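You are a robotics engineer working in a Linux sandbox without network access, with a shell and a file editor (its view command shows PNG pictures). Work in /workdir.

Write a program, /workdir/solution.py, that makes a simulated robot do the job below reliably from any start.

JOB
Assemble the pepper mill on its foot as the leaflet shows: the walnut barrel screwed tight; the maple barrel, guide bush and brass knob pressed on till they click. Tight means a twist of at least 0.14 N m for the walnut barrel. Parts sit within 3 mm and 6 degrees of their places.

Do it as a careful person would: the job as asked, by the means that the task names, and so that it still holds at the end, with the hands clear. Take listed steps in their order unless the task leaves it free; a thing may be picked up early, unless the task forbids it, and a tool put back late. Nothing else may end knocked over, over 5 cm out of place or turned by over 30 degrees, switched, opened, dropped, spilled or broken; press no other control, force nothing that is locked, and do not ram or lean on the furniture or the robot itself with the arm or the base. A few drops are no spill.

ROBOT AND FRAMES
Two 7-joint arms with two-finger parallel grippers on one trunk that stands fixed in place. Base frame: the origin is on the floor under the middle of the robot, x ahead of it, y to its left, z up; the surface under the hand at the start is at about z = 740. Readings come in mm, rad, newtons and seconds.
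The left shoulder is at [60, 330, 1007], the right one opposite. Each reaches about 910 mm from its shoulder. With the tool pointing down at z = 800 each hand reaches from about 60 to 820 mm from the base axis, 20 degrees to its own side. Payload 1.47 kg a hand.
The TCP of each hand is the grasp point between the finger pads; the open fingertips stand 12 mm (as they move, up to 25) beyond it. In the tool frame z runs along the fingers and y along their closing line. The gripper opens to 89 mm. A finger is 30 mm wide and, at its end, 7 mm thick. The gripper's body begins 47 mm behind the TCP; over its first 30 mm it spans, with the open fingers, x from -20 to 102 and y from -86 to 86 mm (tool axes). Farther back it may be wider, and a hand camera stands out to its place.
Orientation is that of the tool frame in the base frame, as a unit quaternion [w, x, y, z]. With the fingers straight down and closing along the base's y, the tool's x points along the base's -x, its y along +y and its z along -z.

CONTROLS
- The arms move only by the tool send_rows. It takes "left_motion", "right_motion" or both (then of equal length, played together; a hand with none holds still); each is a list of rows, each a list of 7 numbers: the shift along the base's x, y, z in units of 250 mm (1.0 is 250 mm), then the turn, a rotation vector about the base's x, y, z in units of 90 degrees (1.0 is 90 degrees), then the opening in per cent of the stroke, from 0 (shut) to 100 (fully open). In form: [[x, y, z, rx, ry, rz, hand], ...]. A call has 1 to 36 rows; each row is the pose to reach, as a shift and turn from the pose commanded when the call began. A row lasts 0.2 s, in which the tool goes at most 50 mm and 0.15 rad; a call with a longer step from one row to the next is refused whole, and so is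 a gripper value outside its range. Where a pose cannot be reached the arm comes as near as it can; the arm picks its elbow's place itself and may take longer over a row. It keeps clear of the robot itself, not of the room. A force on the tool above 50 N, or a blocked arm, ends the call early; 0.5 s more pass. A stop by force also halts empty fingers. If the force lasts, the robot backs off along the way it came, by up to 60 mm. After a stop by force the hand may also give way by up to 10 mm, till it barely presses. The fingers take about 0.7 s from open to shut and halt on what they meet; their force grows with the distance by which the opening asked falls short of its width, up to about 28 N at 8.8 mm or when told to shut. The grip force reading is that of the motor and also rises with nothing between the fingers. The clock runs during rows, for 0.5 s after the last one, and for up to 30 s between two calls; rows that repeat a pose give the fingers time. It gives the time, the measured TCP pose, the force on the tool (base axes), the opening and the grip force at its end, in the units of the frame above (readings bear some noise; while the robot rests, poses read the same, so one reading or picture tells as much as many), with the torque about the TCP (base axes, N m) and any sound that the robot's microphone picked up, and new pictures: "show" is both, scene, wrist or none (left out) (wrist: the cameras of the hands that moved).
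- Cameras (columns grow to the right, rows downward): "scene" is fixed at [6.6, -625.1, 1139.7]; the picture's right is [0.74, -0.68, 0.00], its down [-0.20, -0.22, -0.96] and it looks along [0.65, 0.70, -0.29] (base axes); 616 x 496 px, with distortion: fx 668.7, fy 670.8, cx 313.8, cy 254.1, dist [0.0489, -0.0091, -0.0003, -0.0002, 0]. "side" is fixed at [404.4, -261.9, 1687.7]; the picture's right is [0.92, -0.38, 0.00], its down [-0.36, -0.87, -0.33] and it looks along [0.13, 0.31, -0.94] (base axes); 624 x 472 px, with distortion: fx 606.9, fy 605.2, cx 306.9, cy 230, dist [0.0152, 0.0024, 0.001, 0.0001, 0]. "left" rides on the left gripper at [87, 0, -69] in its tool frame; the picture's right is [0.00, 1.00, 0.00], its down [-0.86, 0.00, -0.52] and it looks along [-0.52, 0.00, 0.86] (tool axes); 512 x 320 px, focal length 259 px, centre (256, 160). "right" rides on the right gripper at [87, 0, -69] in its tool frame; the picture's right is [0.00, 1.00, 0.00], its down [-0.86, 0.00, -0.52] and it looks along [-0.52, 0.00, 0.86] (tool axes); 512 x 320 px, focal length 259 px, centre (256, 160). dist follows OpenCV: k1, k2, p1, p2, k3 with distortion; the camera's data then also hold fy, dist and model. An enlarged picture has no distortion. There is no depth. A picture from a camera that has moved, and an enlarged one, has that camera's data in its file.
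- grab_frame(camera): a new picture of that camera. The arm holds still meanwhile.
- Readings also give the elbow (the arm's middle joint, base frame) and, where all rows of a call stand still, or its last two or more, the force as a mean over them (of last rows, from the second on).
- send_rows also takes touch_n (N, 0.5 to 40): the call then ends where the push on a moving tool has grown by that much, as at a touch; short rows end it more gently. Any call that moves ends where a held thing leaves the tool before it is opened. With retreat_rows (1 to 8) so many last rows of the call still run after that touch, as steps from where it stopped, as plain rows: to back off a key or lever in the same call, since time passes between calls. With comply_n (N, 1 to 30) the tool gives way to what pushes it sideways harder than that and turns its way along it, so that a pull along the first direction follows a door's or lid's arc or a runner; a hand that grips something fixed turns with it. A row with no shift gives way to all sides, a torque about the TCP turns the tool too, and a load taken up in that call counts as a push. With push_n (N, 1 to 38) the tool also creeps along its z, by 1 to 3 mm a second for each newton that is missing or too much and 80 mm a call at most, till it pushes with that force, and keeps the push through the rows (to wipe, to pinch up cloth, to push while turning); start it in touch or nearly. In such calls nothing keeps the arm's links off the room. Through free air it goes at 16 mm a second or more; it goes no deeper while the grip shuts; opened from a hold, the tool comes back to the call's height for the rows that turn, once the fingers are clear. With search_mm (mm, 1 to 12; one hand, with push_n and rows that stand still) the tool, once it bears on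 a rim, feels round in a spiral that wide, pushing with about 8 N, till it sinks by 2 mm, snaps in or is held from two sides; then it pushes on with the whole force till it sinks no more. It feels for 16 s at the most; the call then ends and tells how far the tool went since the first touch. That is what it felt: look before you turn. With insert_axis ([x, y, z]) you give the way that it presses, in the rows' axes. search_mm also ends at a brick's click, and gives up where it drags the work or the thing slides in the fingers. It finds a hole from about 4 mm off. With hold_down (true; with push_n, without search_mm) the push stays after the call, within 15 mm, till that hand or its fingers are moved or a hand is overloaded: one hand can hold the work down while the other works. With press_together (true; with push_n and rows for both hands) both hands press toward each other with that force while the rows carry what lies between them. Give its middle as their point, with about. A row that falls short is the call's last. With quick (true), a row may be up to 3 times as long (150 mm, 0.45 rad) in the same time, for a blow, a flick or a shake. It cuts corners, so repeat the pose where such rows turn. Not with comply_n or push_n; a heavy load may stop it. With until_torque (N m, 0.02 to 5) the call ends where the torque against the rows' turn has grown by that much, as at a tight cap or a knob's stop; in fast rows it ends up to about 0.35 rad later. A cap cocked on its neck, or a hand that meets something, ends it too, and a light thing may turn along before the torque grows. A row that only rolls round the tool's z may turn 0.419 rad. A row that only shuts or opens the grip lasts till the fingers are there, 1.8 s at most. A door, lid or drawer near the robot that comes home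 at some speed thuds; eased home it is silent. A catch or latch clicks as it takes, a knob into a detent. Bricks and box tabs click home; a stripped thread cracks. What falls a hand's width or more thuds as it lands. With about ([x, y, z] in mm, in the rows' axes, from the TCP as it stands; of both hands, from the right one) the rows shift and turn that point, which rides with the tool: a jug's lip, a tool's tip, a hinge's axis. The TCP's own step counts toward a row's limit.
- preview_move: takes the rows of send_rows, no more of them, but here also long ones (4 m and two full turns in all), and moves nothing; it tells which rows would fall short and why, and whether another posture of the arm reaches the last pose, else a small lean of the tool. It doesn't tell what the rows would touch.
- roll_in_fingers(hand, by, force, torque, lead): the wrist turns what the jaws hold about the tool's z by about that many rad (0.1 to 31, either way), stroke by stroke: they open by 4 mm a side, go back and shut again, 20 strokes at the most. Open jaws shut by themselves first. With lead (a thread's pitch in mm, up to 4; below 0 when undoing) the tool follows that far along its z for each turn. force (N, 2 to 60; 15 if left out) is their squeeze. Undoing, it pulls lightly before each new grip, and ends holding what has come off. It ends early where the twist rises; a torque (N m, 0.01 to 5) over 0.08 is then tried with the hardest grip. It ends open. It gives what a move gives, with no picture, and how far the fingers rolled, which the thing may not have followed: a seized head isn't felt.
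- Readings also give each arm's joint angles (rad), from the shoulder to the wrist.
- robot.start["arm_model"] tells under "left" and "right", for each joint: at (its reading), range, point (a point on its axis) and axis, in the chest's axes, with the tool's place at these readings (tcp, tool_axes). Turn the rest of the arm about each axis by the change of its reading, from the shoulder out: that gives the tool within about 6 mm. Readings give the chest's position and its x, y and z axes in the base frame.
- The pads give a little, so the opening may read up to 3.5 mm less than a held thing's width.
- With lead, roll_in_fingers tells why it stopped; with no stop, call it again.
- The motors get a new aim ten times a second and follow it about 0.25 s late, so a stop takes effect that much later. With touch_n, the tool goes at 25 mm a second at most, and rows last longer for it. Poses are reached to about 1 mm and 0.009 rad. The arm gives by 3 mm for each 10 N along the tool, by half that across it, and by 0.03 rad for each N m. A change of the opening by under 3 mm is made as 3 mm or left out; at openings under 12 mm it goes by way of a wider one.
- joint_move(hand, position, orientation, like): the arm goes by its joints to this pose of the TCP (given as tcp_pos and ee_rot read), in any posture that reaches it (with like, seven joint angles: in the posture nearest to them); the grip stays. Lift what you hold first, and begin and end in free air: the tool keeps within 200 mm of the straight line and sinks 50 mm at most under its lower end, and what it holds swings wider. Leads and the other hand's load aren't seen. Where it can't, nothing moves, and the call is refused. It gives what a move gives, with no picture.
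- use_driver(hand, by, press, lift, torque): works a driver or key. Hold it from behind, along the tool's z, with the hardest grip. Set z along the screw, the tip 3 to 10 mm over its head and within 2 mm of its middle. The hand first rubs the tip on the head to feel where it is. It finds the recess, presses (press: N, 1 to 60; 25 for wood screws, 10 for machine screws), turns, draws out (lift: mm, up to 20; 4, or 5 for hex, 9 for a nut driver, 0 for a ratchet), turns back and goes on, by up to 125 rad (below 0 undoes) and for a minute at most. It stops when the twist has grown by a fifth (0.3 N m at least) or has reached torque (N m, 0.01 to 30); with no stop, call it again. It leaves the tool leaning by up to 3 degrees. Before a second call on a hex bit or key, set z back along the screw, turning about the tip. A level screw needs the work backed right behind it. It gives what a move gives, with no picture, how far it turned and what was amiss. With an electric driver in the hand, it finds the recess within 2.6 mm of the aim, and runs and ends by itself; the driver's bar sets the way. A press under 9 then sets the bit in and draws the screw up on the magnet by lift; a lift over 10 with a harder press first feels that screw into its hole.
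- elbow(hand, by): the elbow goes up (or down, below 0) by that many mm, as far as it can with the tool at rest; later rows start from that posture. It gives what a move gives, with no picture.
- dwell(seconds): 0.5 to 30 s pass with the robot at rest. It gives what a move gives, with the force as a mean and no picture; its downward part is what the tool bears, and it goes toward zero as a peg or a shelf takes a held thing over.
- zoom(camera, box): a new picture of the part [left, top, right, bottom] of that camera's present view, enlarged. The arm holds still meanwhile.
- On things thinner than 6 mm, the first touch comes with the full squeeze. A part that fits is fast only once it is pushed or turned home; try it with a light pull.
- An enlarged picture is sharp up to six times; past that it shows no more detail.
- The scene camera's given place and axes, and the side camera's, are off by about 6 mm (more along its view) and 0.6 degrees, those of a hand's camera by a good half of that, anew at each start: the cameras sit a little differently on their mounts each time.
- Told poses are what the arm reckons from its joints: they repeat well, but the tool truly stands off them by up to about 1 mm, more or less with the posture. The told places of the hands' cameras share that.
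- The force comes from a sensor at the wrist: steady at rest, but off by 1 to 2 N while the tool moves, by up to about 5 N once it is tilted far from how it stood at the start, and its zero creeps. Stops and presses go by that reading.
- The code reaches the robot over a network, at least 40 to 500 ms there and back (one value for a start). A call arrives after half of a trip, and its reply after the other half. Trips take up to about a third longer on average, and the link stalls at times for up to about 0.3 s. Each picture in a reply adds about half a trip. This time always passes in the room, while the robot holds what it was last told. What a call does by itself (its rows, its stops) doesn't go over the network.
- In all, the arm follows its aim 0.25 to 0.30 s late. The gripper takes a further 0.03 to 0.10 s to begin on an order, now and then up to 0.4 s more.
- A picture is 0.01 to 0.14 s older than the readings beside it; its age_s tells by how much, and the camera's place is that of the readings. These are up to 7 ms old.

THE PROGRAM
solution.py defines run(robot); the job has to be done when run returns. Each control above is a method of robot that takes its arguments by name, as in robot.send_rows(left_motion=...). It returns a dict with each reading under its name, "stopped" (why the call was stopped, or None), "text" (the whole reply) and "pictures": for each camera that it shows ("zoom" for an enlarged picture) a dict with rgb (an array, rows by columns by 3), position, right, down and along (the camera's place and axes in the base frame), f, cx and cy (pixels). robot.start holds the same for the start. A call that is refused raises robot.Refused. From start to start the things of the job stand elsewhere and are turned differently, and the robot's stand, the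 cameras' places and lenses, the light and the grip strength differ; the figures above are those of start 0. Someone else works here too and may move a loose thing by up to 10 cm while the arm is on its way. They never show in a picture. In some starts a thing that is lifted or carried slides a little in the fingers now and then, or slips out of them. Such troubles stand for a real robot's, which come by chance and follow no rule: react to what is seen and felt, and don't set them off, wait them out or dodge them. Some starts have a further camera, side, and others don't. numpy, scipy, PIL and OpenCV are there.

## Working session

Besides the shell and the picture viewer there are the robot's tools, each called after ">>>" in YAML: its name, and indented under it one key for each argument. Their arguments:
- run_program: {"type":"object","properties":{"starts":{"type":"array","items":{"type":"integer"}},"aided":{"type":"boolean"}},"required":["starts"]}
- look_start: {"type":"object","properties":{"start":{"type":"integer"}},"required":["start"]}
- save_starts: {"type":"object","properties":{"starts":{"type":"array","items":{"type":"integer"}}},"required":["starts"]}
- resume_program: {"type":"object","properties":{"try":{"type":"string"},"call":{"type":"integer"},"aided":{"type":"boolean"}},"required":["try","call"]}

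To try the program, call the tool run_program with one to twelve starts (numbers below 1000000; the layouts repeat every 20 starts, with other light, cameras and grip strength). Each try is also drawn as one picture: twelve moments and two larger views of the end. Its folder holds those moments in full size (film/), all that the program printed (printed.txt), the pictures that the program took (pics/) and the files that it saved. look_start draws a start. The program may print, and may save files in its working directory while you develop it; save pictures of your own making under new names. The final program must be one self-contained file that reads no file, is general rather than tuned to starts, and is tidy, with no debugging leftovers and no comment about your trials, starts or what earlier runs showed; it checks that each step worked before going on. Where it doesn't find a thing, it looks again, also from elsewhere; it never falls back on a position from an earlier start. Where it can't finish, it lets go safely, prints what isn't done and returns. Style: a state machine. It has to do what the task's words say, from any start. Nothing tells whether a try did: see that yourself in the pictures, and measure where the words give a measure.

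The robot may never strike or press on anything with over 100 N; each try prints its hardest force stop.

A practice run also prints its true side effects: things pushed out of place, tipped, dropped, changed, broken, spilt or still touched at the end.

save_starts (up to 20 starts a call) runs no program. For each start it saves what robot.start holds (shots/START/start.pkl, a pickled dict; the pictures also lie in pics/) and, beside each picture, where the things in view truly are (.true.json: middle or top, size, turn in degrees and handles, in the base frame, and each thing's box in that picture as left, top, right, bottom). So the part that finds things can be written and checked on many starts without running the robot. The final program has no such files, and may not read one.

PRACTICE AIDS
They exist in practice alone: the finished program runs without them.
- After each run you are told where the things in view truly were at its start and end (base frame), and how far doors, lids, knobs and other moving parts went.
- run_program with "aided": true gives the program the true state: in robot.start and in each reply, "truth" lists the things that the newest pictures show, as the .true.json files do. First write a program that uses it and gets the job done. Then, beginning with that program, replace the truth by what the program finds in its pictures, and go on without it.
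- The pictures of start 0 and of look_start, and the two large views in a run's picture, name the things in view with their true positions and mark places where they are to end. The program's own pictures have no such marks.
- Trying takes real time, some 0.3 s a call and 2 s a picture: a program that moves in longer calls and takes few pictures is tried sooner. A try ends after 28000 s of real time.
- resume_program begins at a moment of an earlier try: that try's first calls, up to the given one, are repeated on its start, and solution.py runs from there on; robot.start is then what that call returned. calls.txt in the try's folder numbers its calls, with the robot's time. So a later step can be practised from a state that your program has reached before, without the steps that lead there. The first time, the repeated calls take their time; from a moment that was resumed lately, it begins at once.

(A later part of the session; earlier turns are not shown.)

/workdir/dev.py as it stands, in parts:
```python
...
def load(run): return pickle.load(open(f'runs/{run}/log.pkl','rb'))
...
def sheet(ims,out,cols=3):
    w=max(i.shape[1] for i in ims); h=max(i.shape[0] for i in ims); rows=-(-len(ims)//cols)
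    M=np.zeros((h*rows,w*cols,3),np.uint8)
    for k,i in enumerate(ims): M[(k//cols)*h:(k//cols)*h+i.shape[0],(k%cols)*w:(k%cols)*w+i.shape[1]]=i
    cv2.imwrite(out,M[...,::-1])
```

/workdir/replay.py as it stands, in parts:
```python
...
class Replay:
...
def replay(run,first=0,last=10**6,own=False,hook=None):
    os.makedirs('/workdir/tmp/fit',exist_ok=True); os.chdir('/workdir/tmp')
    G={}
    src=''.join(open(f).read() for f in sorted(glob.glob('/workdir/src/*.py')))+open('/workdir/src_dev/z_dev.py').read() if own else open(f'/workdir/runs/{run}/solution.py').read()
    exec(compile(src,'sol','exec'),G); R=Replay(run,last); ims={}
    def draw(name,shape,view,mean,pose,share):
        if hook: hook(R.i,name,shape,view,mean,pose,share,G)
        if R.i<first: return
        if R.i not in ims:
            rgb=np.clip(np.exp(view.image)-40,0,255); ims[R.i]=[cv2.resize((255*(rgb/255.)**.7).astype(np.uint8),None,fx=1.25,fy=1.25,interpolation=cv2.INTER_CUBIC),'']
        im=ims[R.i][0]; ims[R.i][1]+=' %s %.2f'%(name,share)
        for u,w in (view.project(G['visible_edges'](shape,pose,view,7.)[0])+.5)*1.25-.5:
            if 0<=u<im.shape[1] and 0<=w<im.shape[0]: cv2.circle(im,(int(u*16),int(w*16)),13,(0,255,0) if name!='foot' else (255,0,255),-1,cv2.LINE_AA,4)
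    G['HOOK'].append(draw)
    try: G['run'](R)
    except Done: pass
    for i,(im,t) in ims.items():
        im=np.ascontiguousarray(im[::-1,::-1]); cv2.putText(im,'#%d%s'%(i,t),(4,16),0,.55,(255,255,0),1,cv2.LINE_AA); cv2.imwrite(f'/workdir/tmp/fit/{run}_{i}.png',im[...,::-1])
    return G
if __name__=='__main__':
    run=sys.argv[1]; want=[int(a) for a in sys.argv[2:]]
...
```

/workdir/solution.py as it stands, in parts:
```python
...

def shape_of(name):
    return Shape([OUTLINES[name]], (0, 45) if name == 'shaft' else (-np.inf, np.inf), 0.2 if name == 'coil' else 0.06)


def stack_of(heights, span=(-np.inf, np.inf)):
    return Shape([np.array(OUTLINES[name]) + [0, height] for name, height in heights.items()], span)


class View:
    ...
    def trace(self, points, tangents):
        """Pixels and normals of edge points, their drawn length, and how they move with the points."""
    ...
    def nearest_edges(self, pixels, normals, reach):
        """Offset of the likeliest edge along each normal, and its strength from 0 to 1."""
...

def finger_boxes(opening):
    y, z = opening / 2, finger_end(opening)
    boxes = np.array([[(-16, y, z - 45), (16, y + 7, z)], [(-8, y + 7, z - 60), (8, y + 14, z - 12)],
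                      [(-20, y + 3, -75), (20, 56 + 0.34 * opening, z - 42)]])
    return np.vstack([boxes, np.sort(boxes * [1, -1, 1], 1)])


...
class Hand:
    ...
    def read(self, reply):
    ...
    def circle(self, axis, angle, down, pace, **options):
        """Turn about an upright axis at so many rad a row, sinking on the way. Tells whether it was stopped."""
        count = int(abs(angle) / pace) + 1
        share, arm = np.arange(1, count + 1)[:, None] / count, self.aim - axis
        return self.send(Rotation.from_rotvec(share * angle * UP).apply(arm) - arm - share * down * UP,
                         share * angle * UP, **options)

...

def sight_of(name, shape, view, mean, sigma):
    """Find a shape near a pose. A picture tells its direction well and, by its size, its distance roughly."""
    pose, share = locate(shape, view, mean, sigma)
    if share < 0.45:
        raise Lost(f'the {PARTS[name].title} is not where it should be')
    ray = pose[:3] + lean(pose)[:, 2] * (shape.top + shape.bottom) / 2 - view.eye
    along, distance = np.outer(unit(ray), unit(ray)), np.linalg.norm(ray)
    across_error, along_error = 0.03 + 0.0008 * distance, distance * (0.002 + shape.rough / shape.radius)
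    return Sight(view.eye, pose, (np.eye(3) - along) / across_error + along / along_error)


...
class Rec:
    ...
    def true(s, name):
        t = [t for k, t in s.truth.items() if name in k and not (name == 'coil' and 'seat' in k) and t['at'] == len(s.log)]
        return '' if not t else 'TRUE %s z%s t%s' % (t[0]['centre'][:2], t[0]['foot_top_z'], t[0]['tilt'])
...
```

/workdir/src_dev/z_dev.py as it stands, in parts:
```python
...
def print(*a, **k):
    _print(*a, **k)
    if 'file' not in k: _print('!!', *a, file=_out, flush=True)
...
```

```bash
cd /workdir && sed -n '/== lower maple/,$p' runs/018_start2/trace.txt | grep -v "^        ->" | cut -c1-190
```

```text
== lower maple  #280 t=583
    #281 send_rows ["stopped in row 8 (left hand): the force on the tool changed by as much as was asked; the commanded pose now lies on the row's line, as far along as th"]
  #281 sink left touched True pos [604.75 100.9  886.05] load [609.24 103.01 836.83] F [-0.1 -0.6  0.2] op 52.0
      #282 press [604.75 100.8  886.05] aim [0.  0.1 0. ] F [-0.1 -0.3  0. ] T [ 0.04 -0.02  0.02]
      #283 press [604.35 100.9  885.85] aim [-0.29  0.29 -2.8 ] F [ 0.4 -0.2  4.5] T [ 0.12 -0.04  0.03]
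      #284 press [604.35 101.2  883.95] aim [-0.75  0.26 -3.9 ] F [-0.7  0.   6.7] T [ 0.09 -0.02  0.03]
      #285 press [604.25 101.1  882.85] aim [-1.27  0.53 -5.8 ] F [-0.3  0.  10.1] T [ 0.07 -0.04  0.03]
      #286 press [604.35 100.8  881.35] aim [-1.89  1.05 -7.3 ] F [-0.5 -0.8 11.6] T [ 0.07 -0.05  0.06]
    #287 send_rows ['heard: snap']
      #287 press [604.15 100.6  878.45] aim [-2.28  1.46 -7.4 ] F [ 0.2 -1.5 11.8] T [ 0.02 -0.1   0.02]
  #288 push sunk 7.6 clicks 1
  #289 grip left asked 66 opening 66.5 pos [604.45 100.5  878.55]
== check maple  #290 t=600
  #291 see foot   [609.01 103.98 754.24] lean [0.3 0.2] d [ 0.46  0.83 -0.02] share 0.81 TRUE [610.0, 103.0] z[754.0, 778.0] t0
  #291 see maple  [608.82 103.83 829.92] lean [0.7 1.1] d [-0.19 -0.15  0.67] share 0.82 TRUE [610.0, 103.0] z[829.0, 872.0] t1
  #291 check 
== pick bush  #291 t=600
  #295 see bush   [485.19 -84.08 753.73] lean [-0.1  0.2] d [-1.24  0.83 -0.27] share 0.84 TRUE [485.0, -85.0] z[754.0, 770.0] t0
  #297 see bush   [485.09 -83.66 754.06] lean [-0.1  0.1] d [0.1  0.36 0.13] share 0.79 TRUE [485.0, -85.0] z[754.0, 770.0] t0
  #299 see bush   [484.89 -83.78 754.22] lean [ 0. -0.] d [-0.13 -0.03  0.17] share 0.73 TRUE [485.0, -85.0] z[754.0, 770.0] t0
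  #300 sink right touched False pos [480.55 -82.68 789.91] load  F [ 0.4 -1.3 -0.3] op 49.5
  #301 grip right asked 0 opening 30.8 pos [480.55 -82.68 790.11]
== carry bush  #302 t=624
  #305 see foot   [611.51 104.38 921.53] lean [-0.1  0.1] d [ 2.5   0.4  -0.47] share 0.90 TRUE [610.0, 103.0] z[754.0, 778.0] t0
  #307 see foot   [610.55 105.02 921.59] lean [-0.   0.2] d [-0.41  0.37 -0.35] share 0.91 TRUE [610.0, 103.0] z[754.0, 778.0] t0
  #310 see bush   [610.5  104.77 933.77] lean [0.  0.2] d [ 0.31 -0.18  0.02] share 0.74 TRUE [611.0, 103.0] z[934.0, 950.0] t0
  #310 see bush   [610.64 104.78 933.75] lean [0.1 0. ] d [ 0.45 -0.17  0.01] share 0.73 TRUE [611.0, 103.0] z[934.0, 950.0] t0
  #310 see foot   [610.34 104.49 921.9 ] lean [0.  1.2] d [ 0.   -0.41 -0.16] share 0.83 TRUE [610.0, 103.0] z[754.0, 778.0] t0
== lower bush  #311 t=638
  #312 sink right touched False pos [605.79 105.54 951.7 ] load [610.43 104.93 915.87] F [ 0.1 -1.1 -0.7] op 30.8
  #313 sink right touched False pos [605.19 105.64 915.5 ] load [609.83 105.1  879.66] F [ 0.2 -1.3 -0.5] op 30.8
  #314 sink right touched False pos [605.49 105.54 903.4 ] load [610.13 105.   867.56] F [ 0.2 -1.6 -0.6] op 30.8
      #315 press [605.49 105.64 903.9 ] aim [ 0.13 -0.16 -0.16] F [ 0.2 -1.6 -0.4] T [0.14 0.   0.11]
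      #316 press [605.29 104.94 902.1 ] aim [-0.26  0.08 -1.36] F [ 0.5 -1.   2.3] T [0.2  0.01 0.12]
      #317 press [605.49 105.34 902.  ] aim [-0.92 -0.42 -4.26] F [ 0.  -1.8  5.1] T [0.18 0.03 0.13]
      #318 press [604.39 105.64 901.6 ] aim [-0.44 -1.1  -6.86] F [ 0.4 -1.7  7.7] T [0.14 0.01 0.12]
      #319 press [604.59 105.74 901.5 ] aim [-0.75 -1.68 -9.76] F [-0.3 -1.8 11.3] T [0.09 0.01 0.11]
      #320 press [604.59 105.54 901.4 ] aim [ -1.05  -2.02 -12.66] F [-0.4 -1.7 13.4] T [0.09 0.01 0.12]
      #321 press [604.49 105.84 901.3 ] aim [ -1.27  -2.76 -15.56] F [-0.2 -2.5 16.7] T [ 0.05 -0.03  0.11]
      #322 press [604.49 105.74 901.1 ] aim [ -1.52  -3.35 -18.36] F [-0.3 -2.7 19.6] T [ 0.08 -0.06  0.12]
      #323 press [604.59 105.64 900.7 ] aim [ -1.88  -3.92 -20.96] F [-0.1 -2.1 22.4] T [ 0.13 -0.12  0.13]
      #324 press [604.79 105.64 900.2 ] aim [ -2.35  -4.46 -23.46] F [-0.9 -2.8 25. ] T [ 0.06 -0.12  0.12]
      #325 press [604.59 105.64 900.3 ] aim [ -2.62  -5.11 -26.56] F [-0.9 -2.6 28.1] T [ 0.02 -0.12  0.13]
      #326 press [604.59 105.74 900.2 ] aim [ -2.99  -5.81 -29.34] F [-1.7 -3.3 31.6] T [-0.11 -0.1   0.12]
      #327 press [604.49 105.54 900.2 ] aim [ -3.2   -6.22 -31.34] F [-1.4 -2.8 33.7] T [-0.12 -0.1   0.13]
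      #328 press [604.39 105.44 900.1 ] aim [ -3.23  -6.49 -32.71] F [-1.  -2.1 35.5] T [-0.14 -0.11  0.13]
      #329 press [604.39 105.44 900.1 ] aim [ -3.17  -6.64 -33.74] F [-1.1 -2.3 36.7] T [-0.15 -0.11  0.14]
      #330 press [604.49 105.44 900.1 ] aim [ -3.22  -6.82 -34.74] F [-1.4 -2.6 37.9] T [-0.19 -0.09  0.14]
      #331 press [604.59 105.54 900.1 ] aim [ -3.36  -7.15 -35.74] F [-1.8 -3.  39.1] T [-0.23 -0.08  0.14]
      #332 press [604.59 105.64 900.  ] aim [ -3.49  -7.58 -36.64] F [-2.3 -3.3 40.4] T [-0.27 -0.08  0.13]
  #333 push sunk 3.9 clicks 0
  #334 see bush   [608.84 105.21 866.25] lean [-0.6  2.3] d [-1.2   0.02  1.29] share 0.59 TRUE [610.0, 104.0] z[865.0, 883.0] t2
  #335 grip right asked 45 opening 45.2 pos [605.18 106.   900.19]
== check bush  #336 t=680
  #337 see foot   [609.8  104.49 754.51] lean [-0.2  0. ] d [0.79 0.51 0.51] share 0.83 TRUE [610.0, 104.0] z[754.0, 778.0] t0
  #337 see bush   [610.11 104.95 865.47] lean [-1.7 -2.5] d [0.31 0.46 0.96] share 0.60 TRUE [610.0, 104.0] z[866.0, 882.0] t0
  #337 check 
== press bush  #337 t=680
  #338 grip right asked 12 opening 12.0 pos [566.43 110.51 952.44]
    #340 send_rows ["stopped in row 8 (right hand): the force on the tool changed by as much as was asked; the commanded pose now lies on the row's line, as far along as t"]
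  #340 sink right touched True pos [606.63 105.11 910.74] load  F [-0.2 -1.6  0.3] op 12.0
      #341 press [606.63 105.11 910.74] aim [0. 0. 0.] F [-0.1 -1.5  0. ] T [ 0.15 -0.03  0.11]
      #342 press [606.43 104.51 910.44] aim [-0.39  0.13 -2.7 ] F [ 0.3 -1.1  3.3] T [ 0.19 -0.03  0.14]
      #343 press [606.73 104.71 910.34] aim [-1.13 -0.23 -5.6 ] F [-0.3 -1.7  6.6] T [ 0.13 -0.03  0.13]
      #344 press [606.43 104.61 910.34] aim [-1.49 -0.47 -8.6 ] F [ 0.4 -1.4  9.4] T [ 0.14 -0.06  0.14]
      #345 press [606.43 104.81 910.24] aim [ -1.92  -0.92 -11.5 ] F [ 0.1 -1.7 12.5] T [ 0.1  -0.09  0.12]
      #346 press [606.43 104.71 910.14] aim [ -2.4  -1.2 -14.4] F [ 0.  -1.7 15.4] T [ 0.09 -0.09  0.12]
      #347 press [606.33 104.91 910.04] aim [ -2.79  -1.74 -17.3 ] F [ 0.  -2.5 18.7] T [ 0.07 -0.09  0.13]
      #348 press [606.03 104.71 909.94] aim [ -2.94  -2.07 -20.2 ] F [-0.3 -2.5 21.8] T [ 0.09 -0.1   0.12]
    #349 send_rows ['heard: snap']
      #349 press [606.03 104.31 909.14] aim [ -3.32  -2.13 -22.4 ] F [-0.7 -3.  24.2] T [-0.05 -0.07  0.13]
  #350 push sunk 1.6 clicks 1
== check bush  #352 t=706
  #353 see foot   [609.56 104.54 754.33] lean [-0.2  0. ] d [-0.24  0.05  0.33] share 0.83 TRUE [610.0, 104.0] z[754.0, 778.0] t0
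  #353 see bush   [609.87 104.79 864.18] lean [-0.2  0.3] d [ 0.31  0.25 -0.15] share 0.82 TRUE [610.0, 104.0] z[864.0, 880.0] t0
  #353 check 
== pick head  #353 t=706
  #356 see head   [591.31 -89.41 753.03] lean [-0.1 -0.1] d [-1.83  1.05 -0.97] share 0.92 TRUE [590.0, -90.0] z[754.0, 788.0] t0
  #358 see head   [583.55 -86.47 755.36] lean [-0.  0.] d [-7.22  2.74  1.74] share 0.31 TRUE [590.0, -90.0] z[754.0, 788.0] t0
!! Setback: the domed head is not where it should be
== recover head  #358 t=717
  #359 grip right asked 86 opening 86.0 pos [548.65 -73.37 839.49]
== survey head  #360 t=721
  #363 survey {'head': (0.95, 593, -90), 'foot': (0.75, 611, 106), 'collar': (0.78, 566, 1)}
  #366 survey {'knob': (0.92, 564, 290), 'foot': (0.74, 610, 102), 'collar': (0.82, 563, -2)}
== calibrate head  #366 t=735
== pick head  #366 t=735
  #369 see head   [591.21 -89.47 753.28] lean [-0.1 -0. ] d [-1.37  0.68 -0.72] share 0.91 TRUE [590.0, -90.0] z[754.0, 788.0] t0
  #371 see head   [583.54 -86.41 755.13] lean [-0.1  0.2] d [-7.27  2.9   1.43] share 0.32 TRUE [590.0, -90.0] z[754.0, 788.0] t0
!! Setback: the domed head is not where it should be
== recover head  #371 t=750
  #372 grip right asked 86 opening 86.0 pos [547.73 -73.72 839.69]
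== survey head  #373 t=754
  #376 survey {'head': (0.95, 593, -90), 'foot': (0.74, 611, 106), 'collar': (0.78, 566, 1)}
  #379 survey {'knob': (0.9, 564, 289), 'foot': (0.74, 610, 102), 'collar': (0.8, 563, -2)}
== calibrate head  #379 t=768
== pick head  #379 t=768
  #382 see head   [588.38 -88.13 755.58] lean [-0.1 -0.1] d [-4.46  2.04  1.58] share 0.73 TRUE [590.0, -90.0] z[754.0, 788.0] t0
  #384 see head   [582.1  -85.79 756.58] lean [-0.3 -0.4] d [-7.16  2.67  1.91] share 0.41 TRUE [590.0, -90.0] z[754.0, 788.0] t0
!! Setback: the domed head is not where it should be
== recover head  #384 t=784
  #385 grip right asked 86 opening 86.0 pos [547.34 -72.26 841.24]
== survey head  #386 t=787
  #389 survey {'head': (0.94, 592, -90), 'foot': (0.75, 611, 106), 'collar': (0.78, 566, 1)}
  #392 survey {'knob': (0.9, 564, 290), 'foot': (0.73, 610, 102), 'collar': (0.81, 563, -2)}
== calibrate head  #392 t=801
== pick head  #392 t=801
  #395 see head   [585.82 -87.25 755.88] lean [-0.  -0.1] d [-6.41  2.84  1.88] share 0.25 TRUE [590.0, -90.0] z[754.0, 788.0] t0
!! Setback: the domed head is not where it should be
== recover head  #395 t=810
== survey head  #395 t=810
  #398 survey {'head': (0.93, 593, -90), 'foot': (0.76, 611, 105), 'collar': (0.78, 566, 1)}
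  #401 survey {'knob': (0.9, 564, 290), 'foot': (0.75, 610, 102), 'collar': (0.8, 563, -1)}
== calibrate head  #401 t=824
== pick head  #401 t=824
  #404 see head   [591.19 -89.51 753.06] lean [-0.1 -0. ] d [-1.34  0.78 -0.94] share 0.91 TRUE [590.0, -90.0] z[754.0, 788.0] t0
  #406 see head   [590.09 -88.87 753.97] lean [-0.1 -0.1] d [-0.57  0.44  0.36] share 0.75 TRUE [590.0, -90.0] z[754.0, 788.0] t0
  #408 see head   [588.6  -88.55 753.81] lean [-0.2 -0.2] d [-1.79  0.49 -0.02] share 0.65 TRUE [590.0, -90.0] z[754.0, 788.0] t0
  #409 sink right touched False pos [587.02 -88.42 783.54] load  F [-0.2 -1.1 -0.3] op 73.2
  #410 grip right asked 0 opening 54.8 pos [586.92 -88.32 783.84]
== carry head  #411 t=849
  #414 see foot   [611.63 104.22 920.96] lean [-0.1 -0.1] d [ 0.46 -1.27 -1.04] share 0.92 TRUE [610.0, 104.0] z[754.0, 778.0] t0
  #416 see foot   [611.21 105.35 921.14] lean [-0.2  0.5] d [ 0.83  0.49 -0.7 ] share 0.93 TRUE [610.0, 104.0] z[754.0, 778.0] t0
  #419 see head   [609.71 104.24 934.03] lean [-0.1 -1.5] d [-0.48 -0.54  0.06] share 0.73 TRUE [610.0, 103.0] z[934.0, 968.0] t0
  #419 see head   [608.86 104.43 933.89] lean [ 0.1 -0.2] d [-1.33 -0.35 -0.08] share 0.73 TRUE [610.0, 103.0] z[934.0, 968.0] t0
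  #419 see foot   [612.81 104.73 920.68] lean [-0.1 -0.3] d [ 2.81 -0.33 -1.33] share 0.87 TRUE [610.0, 104.0] z[754.0, 778.0] t0
== lower head  #420 t=863
  #421 sink right touched False pos [607.9  105.56 946.13] load [610.37 105.34 915.91] F [-0.2 -1.4 -0.9] op 54.8
  #422 sink right touched False pos [607.9  106.06 911.33] load [610.45 105.83 881.12] F [-0.3 -1.2 -0.7] op 54.8
  #423 sink right touched False pos [607.8  105.26 901.33] load [610.35 105.03 871.12] F [-1.3 -1.9  2.3] op 54.8
  #424 grip right asked 68 opening 68.5 pos [607.7  105.46 899.23]
== check head  #425 t=874
  #426 see foot   [609.18 104.86 754.1 ] lean [-0.1  0.2] d [-1.99 -0.63  0.1 ] share 0.85 TRUE [610.0, 104.0] z[754.0, 778.0] t0
  #426 see head   [609.75 104.99 871.04] lean [-0.8 -2.7] d [ 0.57  0.12 -0.06] share 0.80 TRUE [610.0, 104.0] z[871.0, 905.0] t0
  #426 check 
== pick collar  #426 t=874
  #430 see collar [563.78   0.22 753.79] lean [-0.  0.] d [-1.98 -0.55 -0.21] share 0.90 TRUE [565.0, 0.0] z[754.0, 762.0] t0
  #432 see collar [563.96   0.44 754.1 ] lean [-0.1  0.1] d [0.34 0.26 0.14] share 0.86 TRUE [565.0, 0.0] z[754.0, 762.0] t0
  #434 see collar [564.28   0.56 754.61] lean [-0.1  0.1] d [0.71 0.25 0.39] share 0.82 TRUE [565.0, 0.0] z[754.0, 762.0] t0
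  #435 sink left touched False pos [559.36  -0.42 784.67] load  F [-0.3 -0.4 -0.1] op 44.5
  #436 grip left asked 0 opening 25.2 pos [559.56  -0.62 784.97]
== carry collar  #437 t=899
  #440 see foot   [608.35 103.73 923.33] lean [-0.5 -0.5] d [-0.82 -1.13  1.33] share 0.82 TRUE [610.0, 104.0] z[754.0, 778.0] t0
  #442 see foot   [609.4  104.19 922.71] lean [ 0.3 -0.4] d [ 0.68  0.44 -0.35] share 0.80 TRUE [610.0, 104.0] z[754.0, 778.0] t0
  #445 see collar [611.19 104.67 934.86] lean [-0.1  0.5] d [ 1.79  0.69 -0.16] share 0.83 TRUE [611.0, 104.0] z[935.0, 943.0] t0
  #445 see collar [611.69 104.82 934.76] lean [-0.2  0.1] d [ 2.28  0.83 -0.26] share 0.81 TRUE [611.0, 104.0] z[935.0, 943.0] t0
  #445 see foot   [609.1  103.78 922.62] lean [ 0.  -0.7] d [ 0.1  -0.04 -0.35] share 0.82 TRUE [610.0, 104.0] z[754.0, 778.0] t0
== lower collar  #446 t=912
  #447 sink left touched False pos [605.42 101.93 946.75] load [609.41 103.54 916.7 ] F [-0.4 -0.2 -0.3] op 25.2
  #448 sink left touched False pos [605.32 101.93 945.95] load [609.31 103.53 915.9 ] F [-0.5 -0.3 -0.3] op 25.2
  #449 sink left touched False pos [605.12 102.03 936.05] load [609.25 103.6  906.02] F [ 0.  -0.3  3.3] op 25.2
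  #450 grip left asked 39 opening 39.2 pos [605.22 102.03 933.85]
== check collar  #451 t=922
  #452 see foot   [609.4  103.99 754.56] lean [ 0.1 -0. ] d [ 0.23 -0.88  0.56] share 0.76 TRUE [610.0, 104.0] z[754.0, 778.0] t0
  #452 see collar [609.71 103.8  905.49] lean [-0.3  0.6] d [ 0.31 -0.18 -0.06] share 0.82 TRUE [611.0, 104.0] z[905.0, 913.0] t0
  #452 check 
== pick knob  #452 t=922
  #454 see knob   [563.05 289.03 754.7 ] lean [ 0.3 -0. ] d [-1.08 -0.66  0.7 ] share 0.78 TRUE [565.0, 290.0] z[754.0, 773.0] t0
  #456 see knob   [563.47 289.53 754.72] lean [ 0.3 -0.2] d [-0.05  0.08  0.62] share 0.80 TRUE [565.0, 290.0] z[754.0, 773.0] t0
  #458 see knob   [564.7  289.9  754.81] lean [ 0.1 -0.1] d [1.49 0.63 0.04] share 0.67 TRUE [565.0, 290.0] z[754.0, 773.0] t0
  #459 sink left touched False pos [559.26 285.23 785.93] load  F [-0.4 -0.4 -0.1] op 39.2
  #460 grip left asked 0 opening 20.0 pos [559.46 285.23 786.03]
== carry knob  #461 t=941
  #464 see foot   [606.38 103.46 923.68] lean [ 0.  -1.8] d [-3.02 -0.52  1.68] share 0.55 TRUE [610.0, 104.0] z[754.0, 778.0] t0
  #466 see foot   [609.27 103.67 923.29] lean [-0.2  0.4] d [ 2.43  0.17 -0.04] share 0.60 TRUE [610.0, 104.0] z[754.0, 778.0] t0
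  #469 see knob   [611.71 104.51 934.6 ] lean [ 1.  -2.2] d [ 3.58  1.25 -0.67] share 0.89 TRUE [610.0, 103.0] z[934.0, 954.0] t0
  #469 see foot   [609.95 104.03 922.6 ] lean [-0.1  0.5] d [ 1.23  0.44 -0.3 ] share 0.79 TRUE [610.0, 104.0] z[754.0, 778.0] t0
  #471 see knob   [610.67 103.45 928.8 ] lean [-0.7 -0.3] d [ 1.04  0.34 -0.36] share 0.88 TRUE [609.0, 102.0] z[928.0, 949.0] t3
  #471 see knob   [610.64 103.58 928.79] lean [-0. -0.] d [ 1.01  0.48 -0.37] share 0.88 TRUE [609.0, 102.0] z[928.0, 949.0] t3
  #471 see foot   [610.08 104.14 922.68] lean [-0.   0.5] d [ 1.15  0.49 -0.24] share 0.79 TRUE [610.0, 104.0] z[754.0, 778.0] t0
== lower knob  #471 t=954
  #472 sink left touched False pos [602.91 101.57 951.82] load [609.52 104.3  919.92] F [0.  0.1 0. ] op 20.0
      #473 press [602.81 101.47 951.92] aim [-0.07 -0.4  -0.08] F [0.2 0.1 0.3] T [ 0.03 -0.06  0.01]
      #474 press [601.91 101.67 949.22] aim [ 0.14 -0.31 -0.38] F [ 0.1 -0.4 -0.7] T [ 0.05 -0.06  0.02]
      #475 press [602.01 101.97 947.42] aim [-0.3  -0.48 -1.58] F [0.8 0.  2.6] T [ 0.04 -0.09  0.01]
      #476 press [602.71 101.67 947.12] aim [-1.29 -0.1  -4.28] F [0.6 0.5 5.8] T [ 0.1  -0.15  0.01]
      #477 press [603.11 101.67 946.82] aim [-2.28  0.17 -6.98] F [ 0.1 -0.1 10.3] T [ 0.15 -0.14  0.04]
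      #478 press [602.91 101.67 946.72] aim [-2.9   0.35 -9.88] F [-0.1  0.3 14.5] T [ 0.1  -0.16  0.  ]
      #479 press [602.71 101.27 946.52] aim [ -3.48   0.99 -12.68] F [ 0.2  0.3 19. ] T [ 0.14 -0.17  0.03]
      #480 press [601.81 101.57 942.92] aim [ -3.23   1.09 -12.08] F [ 0.5 -0.3 18.3] T [ 0.13 -0.18  0.03]
  #481 push sunk 9.0 clicks 0
  #482 see knob   [608.65 103.89 915.48] lean [0.2 0.2] d [-0.35 -0.18  4.11] share 0.78 TRUE [609.0, 103.0] z[915.0, 934.0] t1
  #482 see knob   [608.76 103.89 915.47] lean [-0.  -0.1] d [-0.24 -0.18  4.1 ] share 0.77 TRUE [609.0, 103.0] z[915.0, 934.0] t1
  #483 grip left asked 33 opening 32.8 pos [602.3  101.42 943.35]
== check knob  #484 t=975
  #485 see foot   [609.43 103.69 753.36] lean [ 0.2 -0.5] d [ 0.03 -0.29 -0.64] share 0.43 TRUE [610.0, 104.0] z[754.0, 778.0] t0
!! Setback: the mill foot is not where it should be
== recover knob  #485 t=975
== survey knob  #485 t=975
  #487 survey {'foot': (0.69, 610, 101)}
  #490 survey {'foot': (0.75, 612, 106)}
== calibrate knob  #490 t=988
== return_to_mill knob  #490 t=988
== check knob  #492 t=997
  #493 see foot   [609.36 104.19 753.59] lean [ 0.3 -0.4] d [-2.31 -1.81 -0.41] share 0.40 TRUE [610.0, 104.0] z[754.0, 778.0] t0
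!! Setback: the mill foot is not where it should be
== recover knob  #493 t=997
== survey knob  #493 t=997
  #495 survey {'foot': (0.7, 609, 102)}
  #498 survey {'foot': (0.74, 611, 105)}
== calibrate knob  #498 t=1010
== return_to_mill knob  #498 t=1010
== check knob  #500 t=1019
  #501 see foot   [609.61 103.75 753.79] lean [ 0.2 -0.4] d [-1.85 -1.68 -0.21] share 0.46 TRUE [610.0, 104.0] z[754.0, 778.0] t0
  #501 see knob   [609.83 103.92 914.53] lean [-0.4  1.7] d [0.22 0.17 1.74] share 0.90 TRUE [610.0, 104.0] z[915.0, 934.0] t0
  #501 check 
== press knob  #501 t=1019
  #502 grip left asked 0 opening 0.0 pos [571.    88.53 995.74]
    #504 send_rows ["stopped in row 9 (left hand): the force on the tool changed by as much as was asked; the commanded pose now lies on the row's line, as far along as th"]
  #504 sink left touched True pos [607.6  102.53 962.44] load  F [-0.3 -0.5  0.3] op 0.0
      #505 press [607.6  102.73 962.54] aim [ 0.  -0.2 -0.1] F [-0.3 -0.5 -0.1] T [ 0.06 -0.04  0.03]
      #506 press [607.1  102.53 962.44] aim [-0.19  0.29 -3.  ] F [-0.2 -0.5  4.4] T [ 0.05 -0.07  0.03]
      #507 press [607.6  102.63 962.24] aim [-1.17  0.55 -5.8 ] F [-0.2 -0.4  8.3] T [ 0.05 -0.04  0.03]
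      #508 press [607.6  102.93 962.14] aim [-1.85  0.6  -8.7 ] F [-0.4 -0.8 12.3] T [ 0.08 -0.09  0.04]
      #509 press [607.4  102.73 962.04] aim [ -2.36   0.96 -11.6 ] F [-0.1 -0.6 17. ] T [ 0.11 -0.06  0.05]
      #510 press [607.   102.93 961.94] aim [ -2.54   1.03 -14.5 ] F [-0.1 -0.5 21.2] T [ 0.09 -0.09  0.03]
    #511 send_rows ['heard: snap']
      #511 press [607.3  102.63 961.04] aim [ -3.26   1.54 -16.6 ] F [-0.7 -0.7 24.2] T [ 0.12 -0.12  0.05]
  #512 push sunk 1.5 clicks 1
== check knob  #514 t=1042
  #515 see foot   [609.46 103.98 753.83] lean [ 0.1 -0.4] d [-0.15  0.23 -0.17] share 0.45 TRUE [610.0, 104.0] z[754.0, 778.0] t0
!! Setback: the mill foot is not where it should be
== recover knob  #515 t=1042
== survey knob  #515 t=1042
  #517 survey {'foot': (0.7, 610, 102)}
  #520 survey {'foot': (0.75, 612, 106)}
== calibrate knob  #520 t=1056
== return_to_mill knob  #520 t=1056
== check knob  #522 t=1065
  #523 see foot   [609.06 104.15 753.91] lean [ 0.1 -0.4] d [-2.52 -1.64 -0.09] share 0.43 TRUE [610.0, 104.0] z[754.0, 778.0] t0
!! Setback: the mill foot is not where it should be
== recover knob  #523 t=1065
== survey knob  #523 t=1065
  #525 survey {'foot': (0.72, 610, 102)}
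  #528 survey {'foot': (0.74, 612, 106)}
== calibrate knob  #528 t=1078
== return_to_mill knob  #528 t=1078
== check knob  #530 t=1088
  #531 see foot   [609.48 103.98 753.97] lean [ 0.1 -0.4] d [-2.36 -1.74 -0.03] share 0.47 TRUE [610.0, 104.0] z[754.0, 778.0] t0
  #531 see knob   [609.7  104.16 913.58] lean [ 0.3 -1.1] d [0.22 0.18 0.61] share 0.92 TRUE [610.0, 104.0] z[914.0, 933.0] t0
  #531 check 
== finish None  #531 t=1088
!! calls 532 robot time 1092.3
```

```bash
cd /workdir && python3 replay.py 018_start2 356 358 408 419 426 445 469 485 531 >/dev/null 2>&1; python3 -c "
from PIL import Image; print(Image.open('tmp/s.png').size)"
```

```text
(1920, 1200)
```

View /workdir/tmp/s.png

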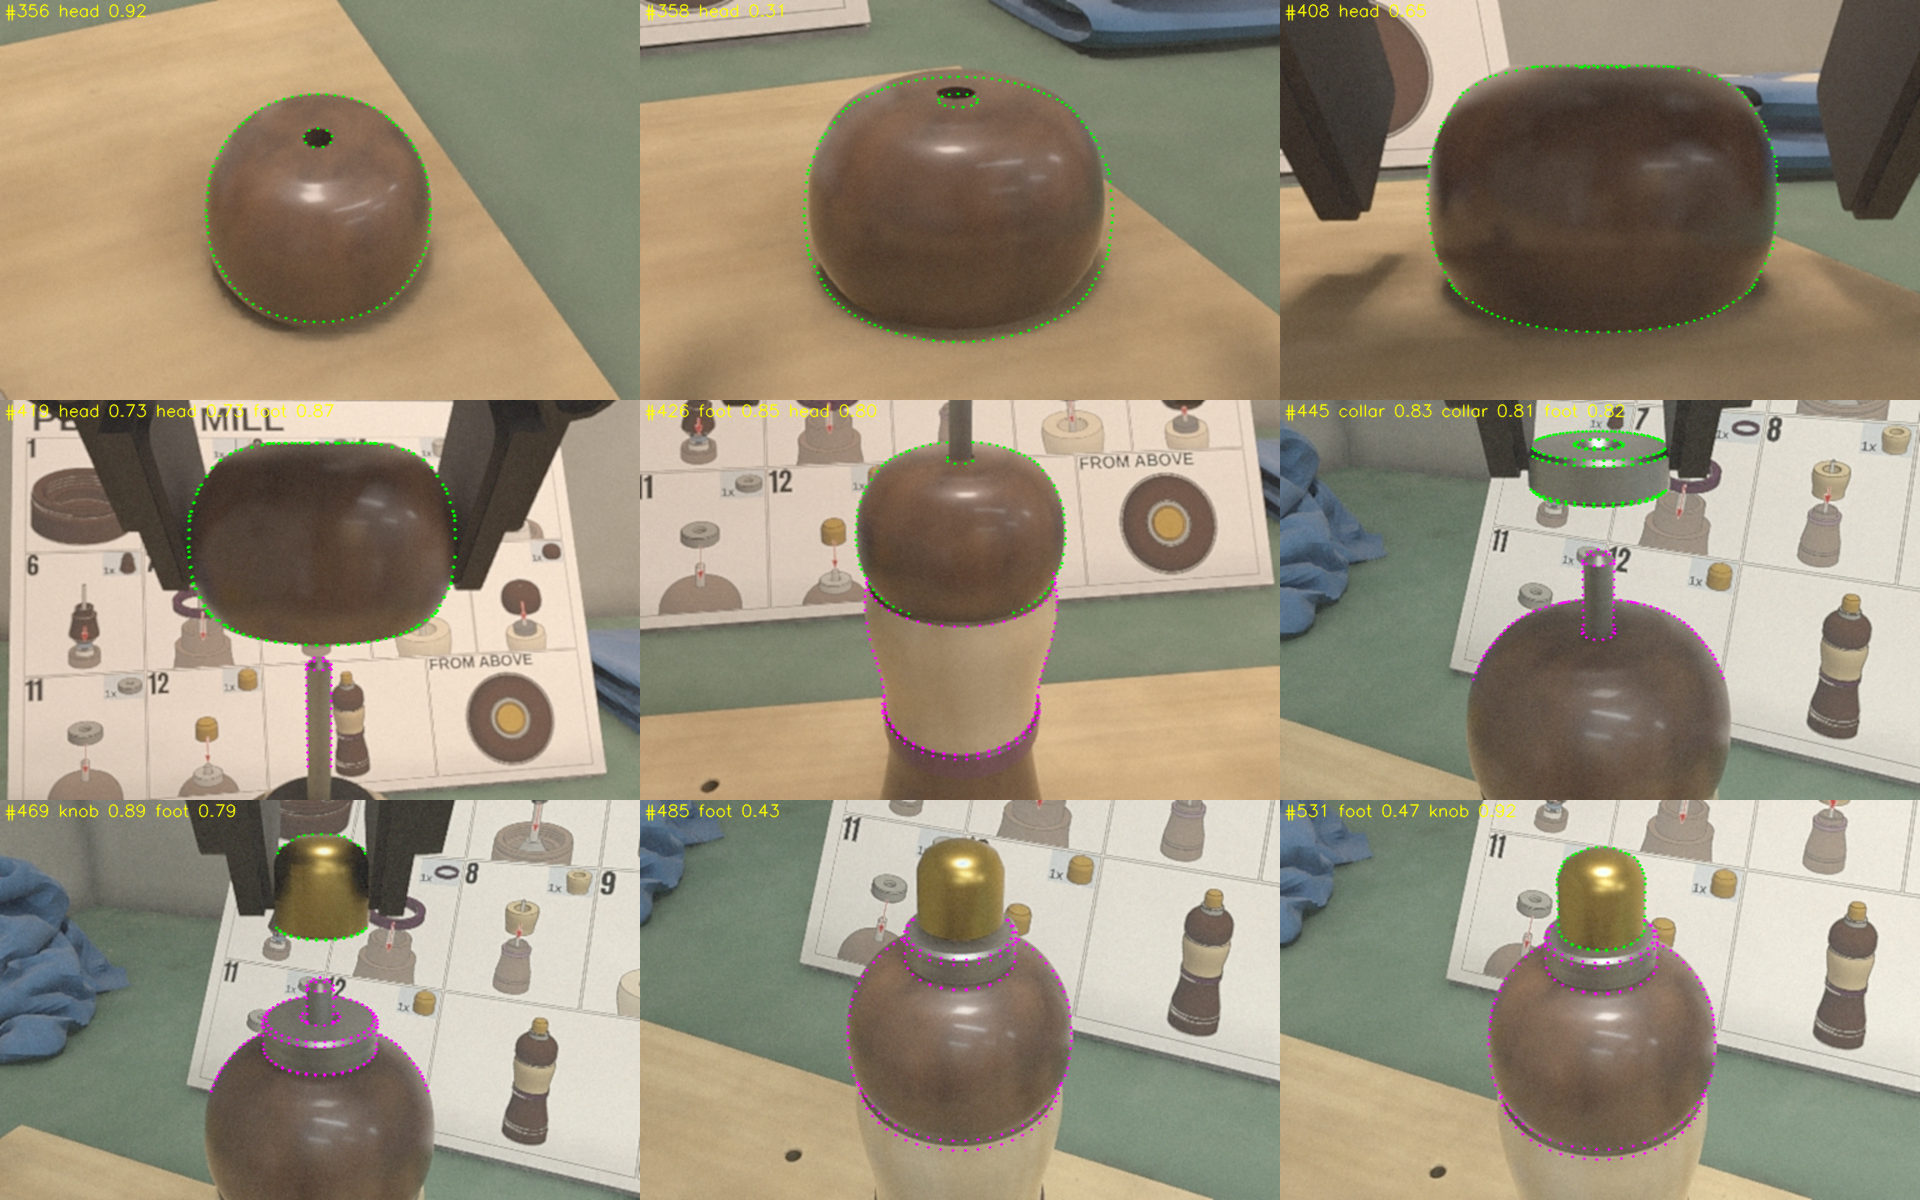

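```bash
cd /workdir && cat > bench.py <<'EOF'
"""Collects every sight of recorded runs (cached in tmp/bench/RUN.pkl) so that new vision code can be tried on them."""
import sys,os,glob,pickle,time,numpy as np,cv2
from replay import Replay,Done
def new():
    G={}; exec(compile(''.join(open(f).read() for f in sorted(glob.glob('/workdir/src/*.py'))),'new','exec'),G); return G
def collect(run):
    p=f'/workdir/tmp/bench/{run}.pkl'
    if os.path.exists(p): return pickle.load(open(p,'rb'))
    os.makedirs('/workdir/tmp/bench',exist_ok=True); os.chdir('/workdir/tmp')
    G={}; exec(compile(open(f'/workdir/runs/{run}/solution.py').read(),'sol','exec'),G); R=Replay(run,10**6); out=[]; imgs={}
    G['_print']=lambda *a,**k:None
    for fn in ('shape_of','stack_of'):
        def mk(fn,f):
            def g(*a):
                s=f(*a); s.tag=(fn,tuple(dict(x) if isinstance(x,dict) else x for x in a)); return s
            return g
        G[fn]=mk(fn,G[fn])
    V=G['View']; beh=V.behind
    def behind(s,shape,pose):
        v=beh(s,shape,pose); v.hand=s.hand; v.beh=s.beh+[(shape.tag,np.array(pose))]; return v
    V.behind=behind
    H=G['Hand']; lk=H.look
    def look(s,*a):
        v=lk(s,*a); v.hand=dict(side=s.side,pos=s.pos,rot=s.rot,opening=s.opening,eye=s.eye); v.beh=[]; return v
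    H.look=look
    so=G['sight_of']
    def sight_of(name,shape,view,mean,sigma,*a,**k):
        try: return so(name,shape,view,mean,sigma,*a,**k)
        finally:
            imgs.setdefault(R.i,np.rint(np.exp(view.image)-40).astype(np.uint8))
            out.append(dict(run=run,i=R.i,name=name,tag=getattr(shape,'tag',('stack_of',({'walnut':0},(15,70)))),rgb=imgs[R.i],cam=(view.eye,view.axes,view.focal,view.centre),hand=view.hand,beh=view.beh,mean=np.array(mean),sigma=np.array(sigma,float),pose=G['LAST']['pose'],share=G['LAST']['share'],true=G['REC'].true(name)))
    G['sight_of']=sight_of
    try: G['run'](R)
    except Done: pass
    pickle.dump(out,open(p,'wb')); os.chdir('/workdir'); return out
def build(G,s):
    h=s['hand']; boxes=G['finger_boxes'](h['opening'])+[[-0.7],[0.7]]
    def blocked(places):
        way=((places-h['pos'])@h['rot']-h['eye'])[:,None,None]
        c=(boxes-h['eye'])/np.where(way==0,1e-9,way)
        a,b=c.min(2).max(2),c.max(2).min(2)
        return ((a<b)&(a<1)&(b>0)).any(1)
    v=G['View'](np.log(s['rgb'].astype(np.float32)+40),*s['cam'],blocked)
    for tag,pose in s['beh']: v=v.behind(G[tag[0]](*tag[1]),pose)
    return G[s['tag'][0]](*s['tag'][1]),v
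def draw(G,s,shape,view,pose,text='',z=1.25,crop=None):
    im=cv2.resize((255*(s['rgb']/255.)**.7).astype(np.uint8),None,fx=z,fy=z,interpolation=cv2.INTER_CUBIC)
    pts,tan=G['visible_edges'](shape,pose,view,6.); px,n,l,_=view.trace(pts,tan); off,st=view.nearest_edges(px,n,2)
    w=st*np.maximum(1-(off/2.3)**2,0)**2
    for (u,v),k in zip((px+.5)*z-.5,w):
        if 0<=u<im.shape[1] and 0<=v<im.shape[0]: cv2.circle(im,(int(u*16),int(v*16)),15,(int(255*min(1,2-2*k)),int(255*min(1,2*k)),0),-1,cv2.LINE_AA,4)
    im=np.ascontiguousarray(im[::-1,::-1])
    if crop: im=np.ascontiguousarray(im[:,(im.shape[1]-crop)//2:(im.shape[1]+crop)//2])
    cv2.putText(im,'#%d %s %s'%(s['i'],s['name'],text),(4,16),0,.55,(255,255,0),1,cv2.LINE_AA); return im
def show(items,cols=2,**k):
    from dev import sheet
    G=new(); ims=[]
    for s in items:
        shape,v=build(G,s); pose,share=G['locate'](shape,v,s['mean'],s['sigma']); ims.append(draw(G,s,shape,v,pose,'%.2f'%share,**k))
        print(s['run'],s['i'],s['name'],pose[:3].round(2),np.degrees(pose[3:]).round(1),round(share,2),s['true'])
    sheet(ims,'/workdir/tmp/s.png',cols)
if __name__=='__main__':
    for r in sys.argv[1:]: print(r,len(collect(r)))
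EOF
(python3 bench.py 017_start1 018_start2 & python3 bench.py 017_start2 018_start3; wait) 2>&1 | tail; python3 - <<'EOF'
from bench import *
S=collect('018_start2')
show([s for s in S if (s['i'],s['name']) in ((485,'foot'),(464,'foot'),(531,'foot'))],3,z=2.2,crop=620)
EOF
```

```text
017_start2 77
018_start3 117
017_start1 85
018_start2 146
018_start2 464 foot [606.38 103.46 923.68] [ 0.  -1.8] 0.55 TRUE [610.0, 104.0] z[754.0, 778.0] t0
018_start2 485 foot [609.43 103.69 753.36] [ 0.2 -0.5] 0.43 TRUE [610.0, 104.0] z[754.0, 778.0] t0
018_start2 531 foot [609.48 103.98 753.97] [ 0.1 -0.4] 0.47 TRUE [610.0, 104.0] z[754.0, 778.0] t0
```

View /workdir/tmp/s.png

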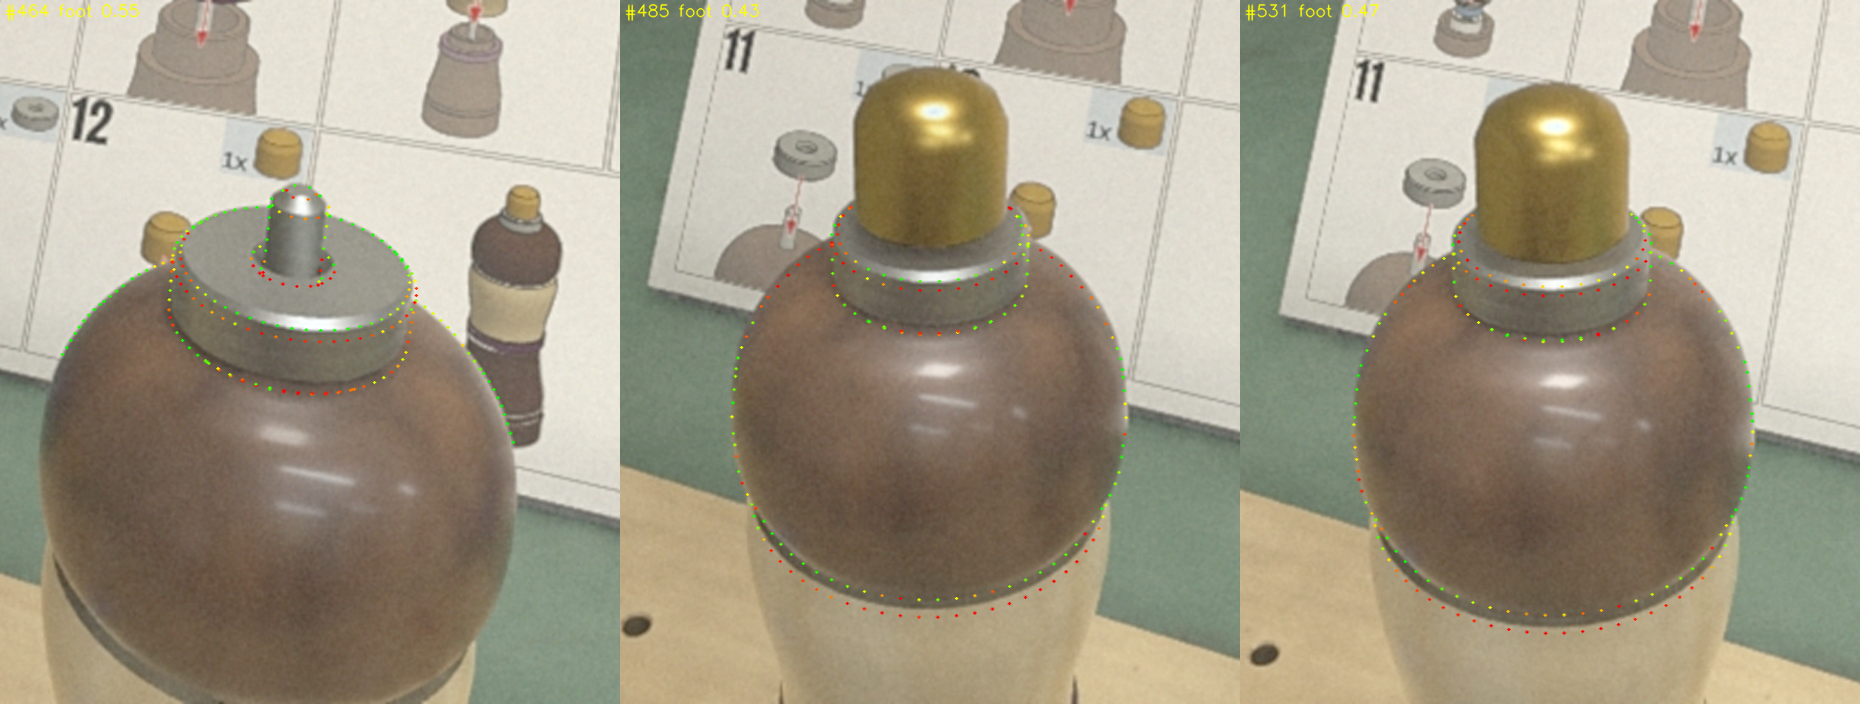

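```bash
cd /workdir && sed -n '/== pick head/,$p' runs/018_start3/trace.txt | grep "see " | cut -c1-170; python3 - <<'EOF'
from bench import *
S=collect('018_start2')
show([s for s in S if (s['i'],s['name']) in ((408,'head'),(419,'head'),(426,'head'))][:4],2,z=1.9)
EOF
```

```text
  #328 see head   [490.31 -89.31 752.59] lean [-0.1 -0. ] d [-0.15  0.96 -1.41] share 0.93 TRUE [490.0, -90.0] z[754.0, 788.0] t0
  #330 see head   [481.94 -86.63 755.89] lean [-0.1 -0.3] d [-7.54  2.46  2.44] share 0.37 TRUE [490.0, -90.0] z[754.0, 788.0] t0
  #341 see head   [490.05 -89.12 752.48] lean [-0.1  0. ] d [-1.37  1.27 -1.52] share 0.92 TRUE [490.0, -90.0] z[754.0, 788.0] t0
  #343 see head   [489.56 -88.72 754.07] lean [ 0.  -0.1] d [0.4  0.15 0.68] share 0.78 TRUE [490.0, -90.0] z[754.0, 788.0] t0
  #345 see head   [488.81 -88.48 753.15] lean [0.1 0.4] d [-0.3  0.2 -0.9] share 0.61 TRUE [490.0, -90.0] z[754.0, 788.0] t0
  #351 see foot   [508.75 107.66 922.14] lean [0.1 0.4] d [-2.8   1.9   0.14] share 0.80 TRUE [510.0, 107.0] z[754.0, 778.0] t0
  #353 see foot   [510.75 107.36 921.07] lean [-0.1  0.4] d [ 1.83 -0.24 -0.95] share 0.94 TRUE [510.0, 107.0] z[754.0, 778.0] t0
  #356 see head   [508.5  107.31 934.53] lean [ 0.3 -0. ] d [-1.78 -0.    0.48] share 0.71 TRUE [510.0, 106.0] z[935.0, 969.0] t0
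  #356 see head   [508.49 107.27 934.52] lean [0.1 0. ] d [-1.79 -0.05  0.48] share 0.70 TRUE [510.0, 106.0] z[935.0, 969.0] t0
  #356 see foot   [512.91 107.29 920.49] lean [ 0.1 -0.1] d [ 2.79  0.1  -0.86] share 0.90 TRUE [510.0, 107.0] z[754.0, 778.0] t0
  #363 see foot   [508.94 107.24 754.39] lean [-0.1  0.3] d [-2.62  1.48  0.39] share 0.85 TRUE [510.0, 107.0] z[754.0, 778.0] t0
  #363 see head   [508.85 107.59 871.32] lean [ 0.5 -5.4] d [-0.09  0.35 -0.07] share 0.65 TRUE [511.0, 107.0] z[871.0, 905.0] t0
  #377 see foot   [508.68 107.37 754.38] lean [-0.1  0.2] d [-0.25  0.13  0.38] share 0.86 TRUE [510.0, 107.0] z[754.0, 778.0] t0
  #377 see head   [508.61 107.67 871.28] lean [ 0.6 -5.6] d [-0.07  0.3  -0.1 ] share 0.67 TRUE [510.0, 107.0] z[871.0, 905.0] t0
  #391 see foot   [508.63 107.27 754.36] lean [-0.1  0.2] d [-0.05 -0.1   0.36] share 0.86 TRUE [510.0, 107.0] z[754.0, 778.0] t0
  #391 see head   [508.59 107.62 871.22] lean [ 0.8 -5.7] d [-0.04  0.34 -0.14] share 0.66 TRUE [510.0, 107.0] z[871.0, 905.0] t0
  #404 see foot   [508.63 107.46 754.22] lean [-0.1  0.2] d [-0.    0.19  0.22] share 0.86 TRUE [510.0, 107.0] z[754.0, 778.0] t0
  #404 see head   [508.6  107.73 871.06] lean [ 0.6 -5.6] d [-0.03  0.27 -0.16] share 0.66 TRUE [510.0, 107.0] z[871.0, 905.0] t0
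018_start2 408 head [588.6  -88.55 753.81] [-0.2 -0.2] 0.65 TRUE [590.0, -90.0] z[754.0, 788.0] t0
018_start2 419 head [609.71 104.24 934.03] [-0.1 -1.5] 0.73 TRUE [610.0, 103.0] z[934.0, 968.0] t0
018_start2 419 head [608.86 104.43 933.89] [ 0.1 -0.2] 0.73 TRUE [610.0, 103.0] z[934.0, 968.0] t0
018_start2 426 head [609.75 104.99 871.04] [-0.8 -2.7] 0.8 TRUE [610.0, 104.0] z[871.0, 905.0] t0
```

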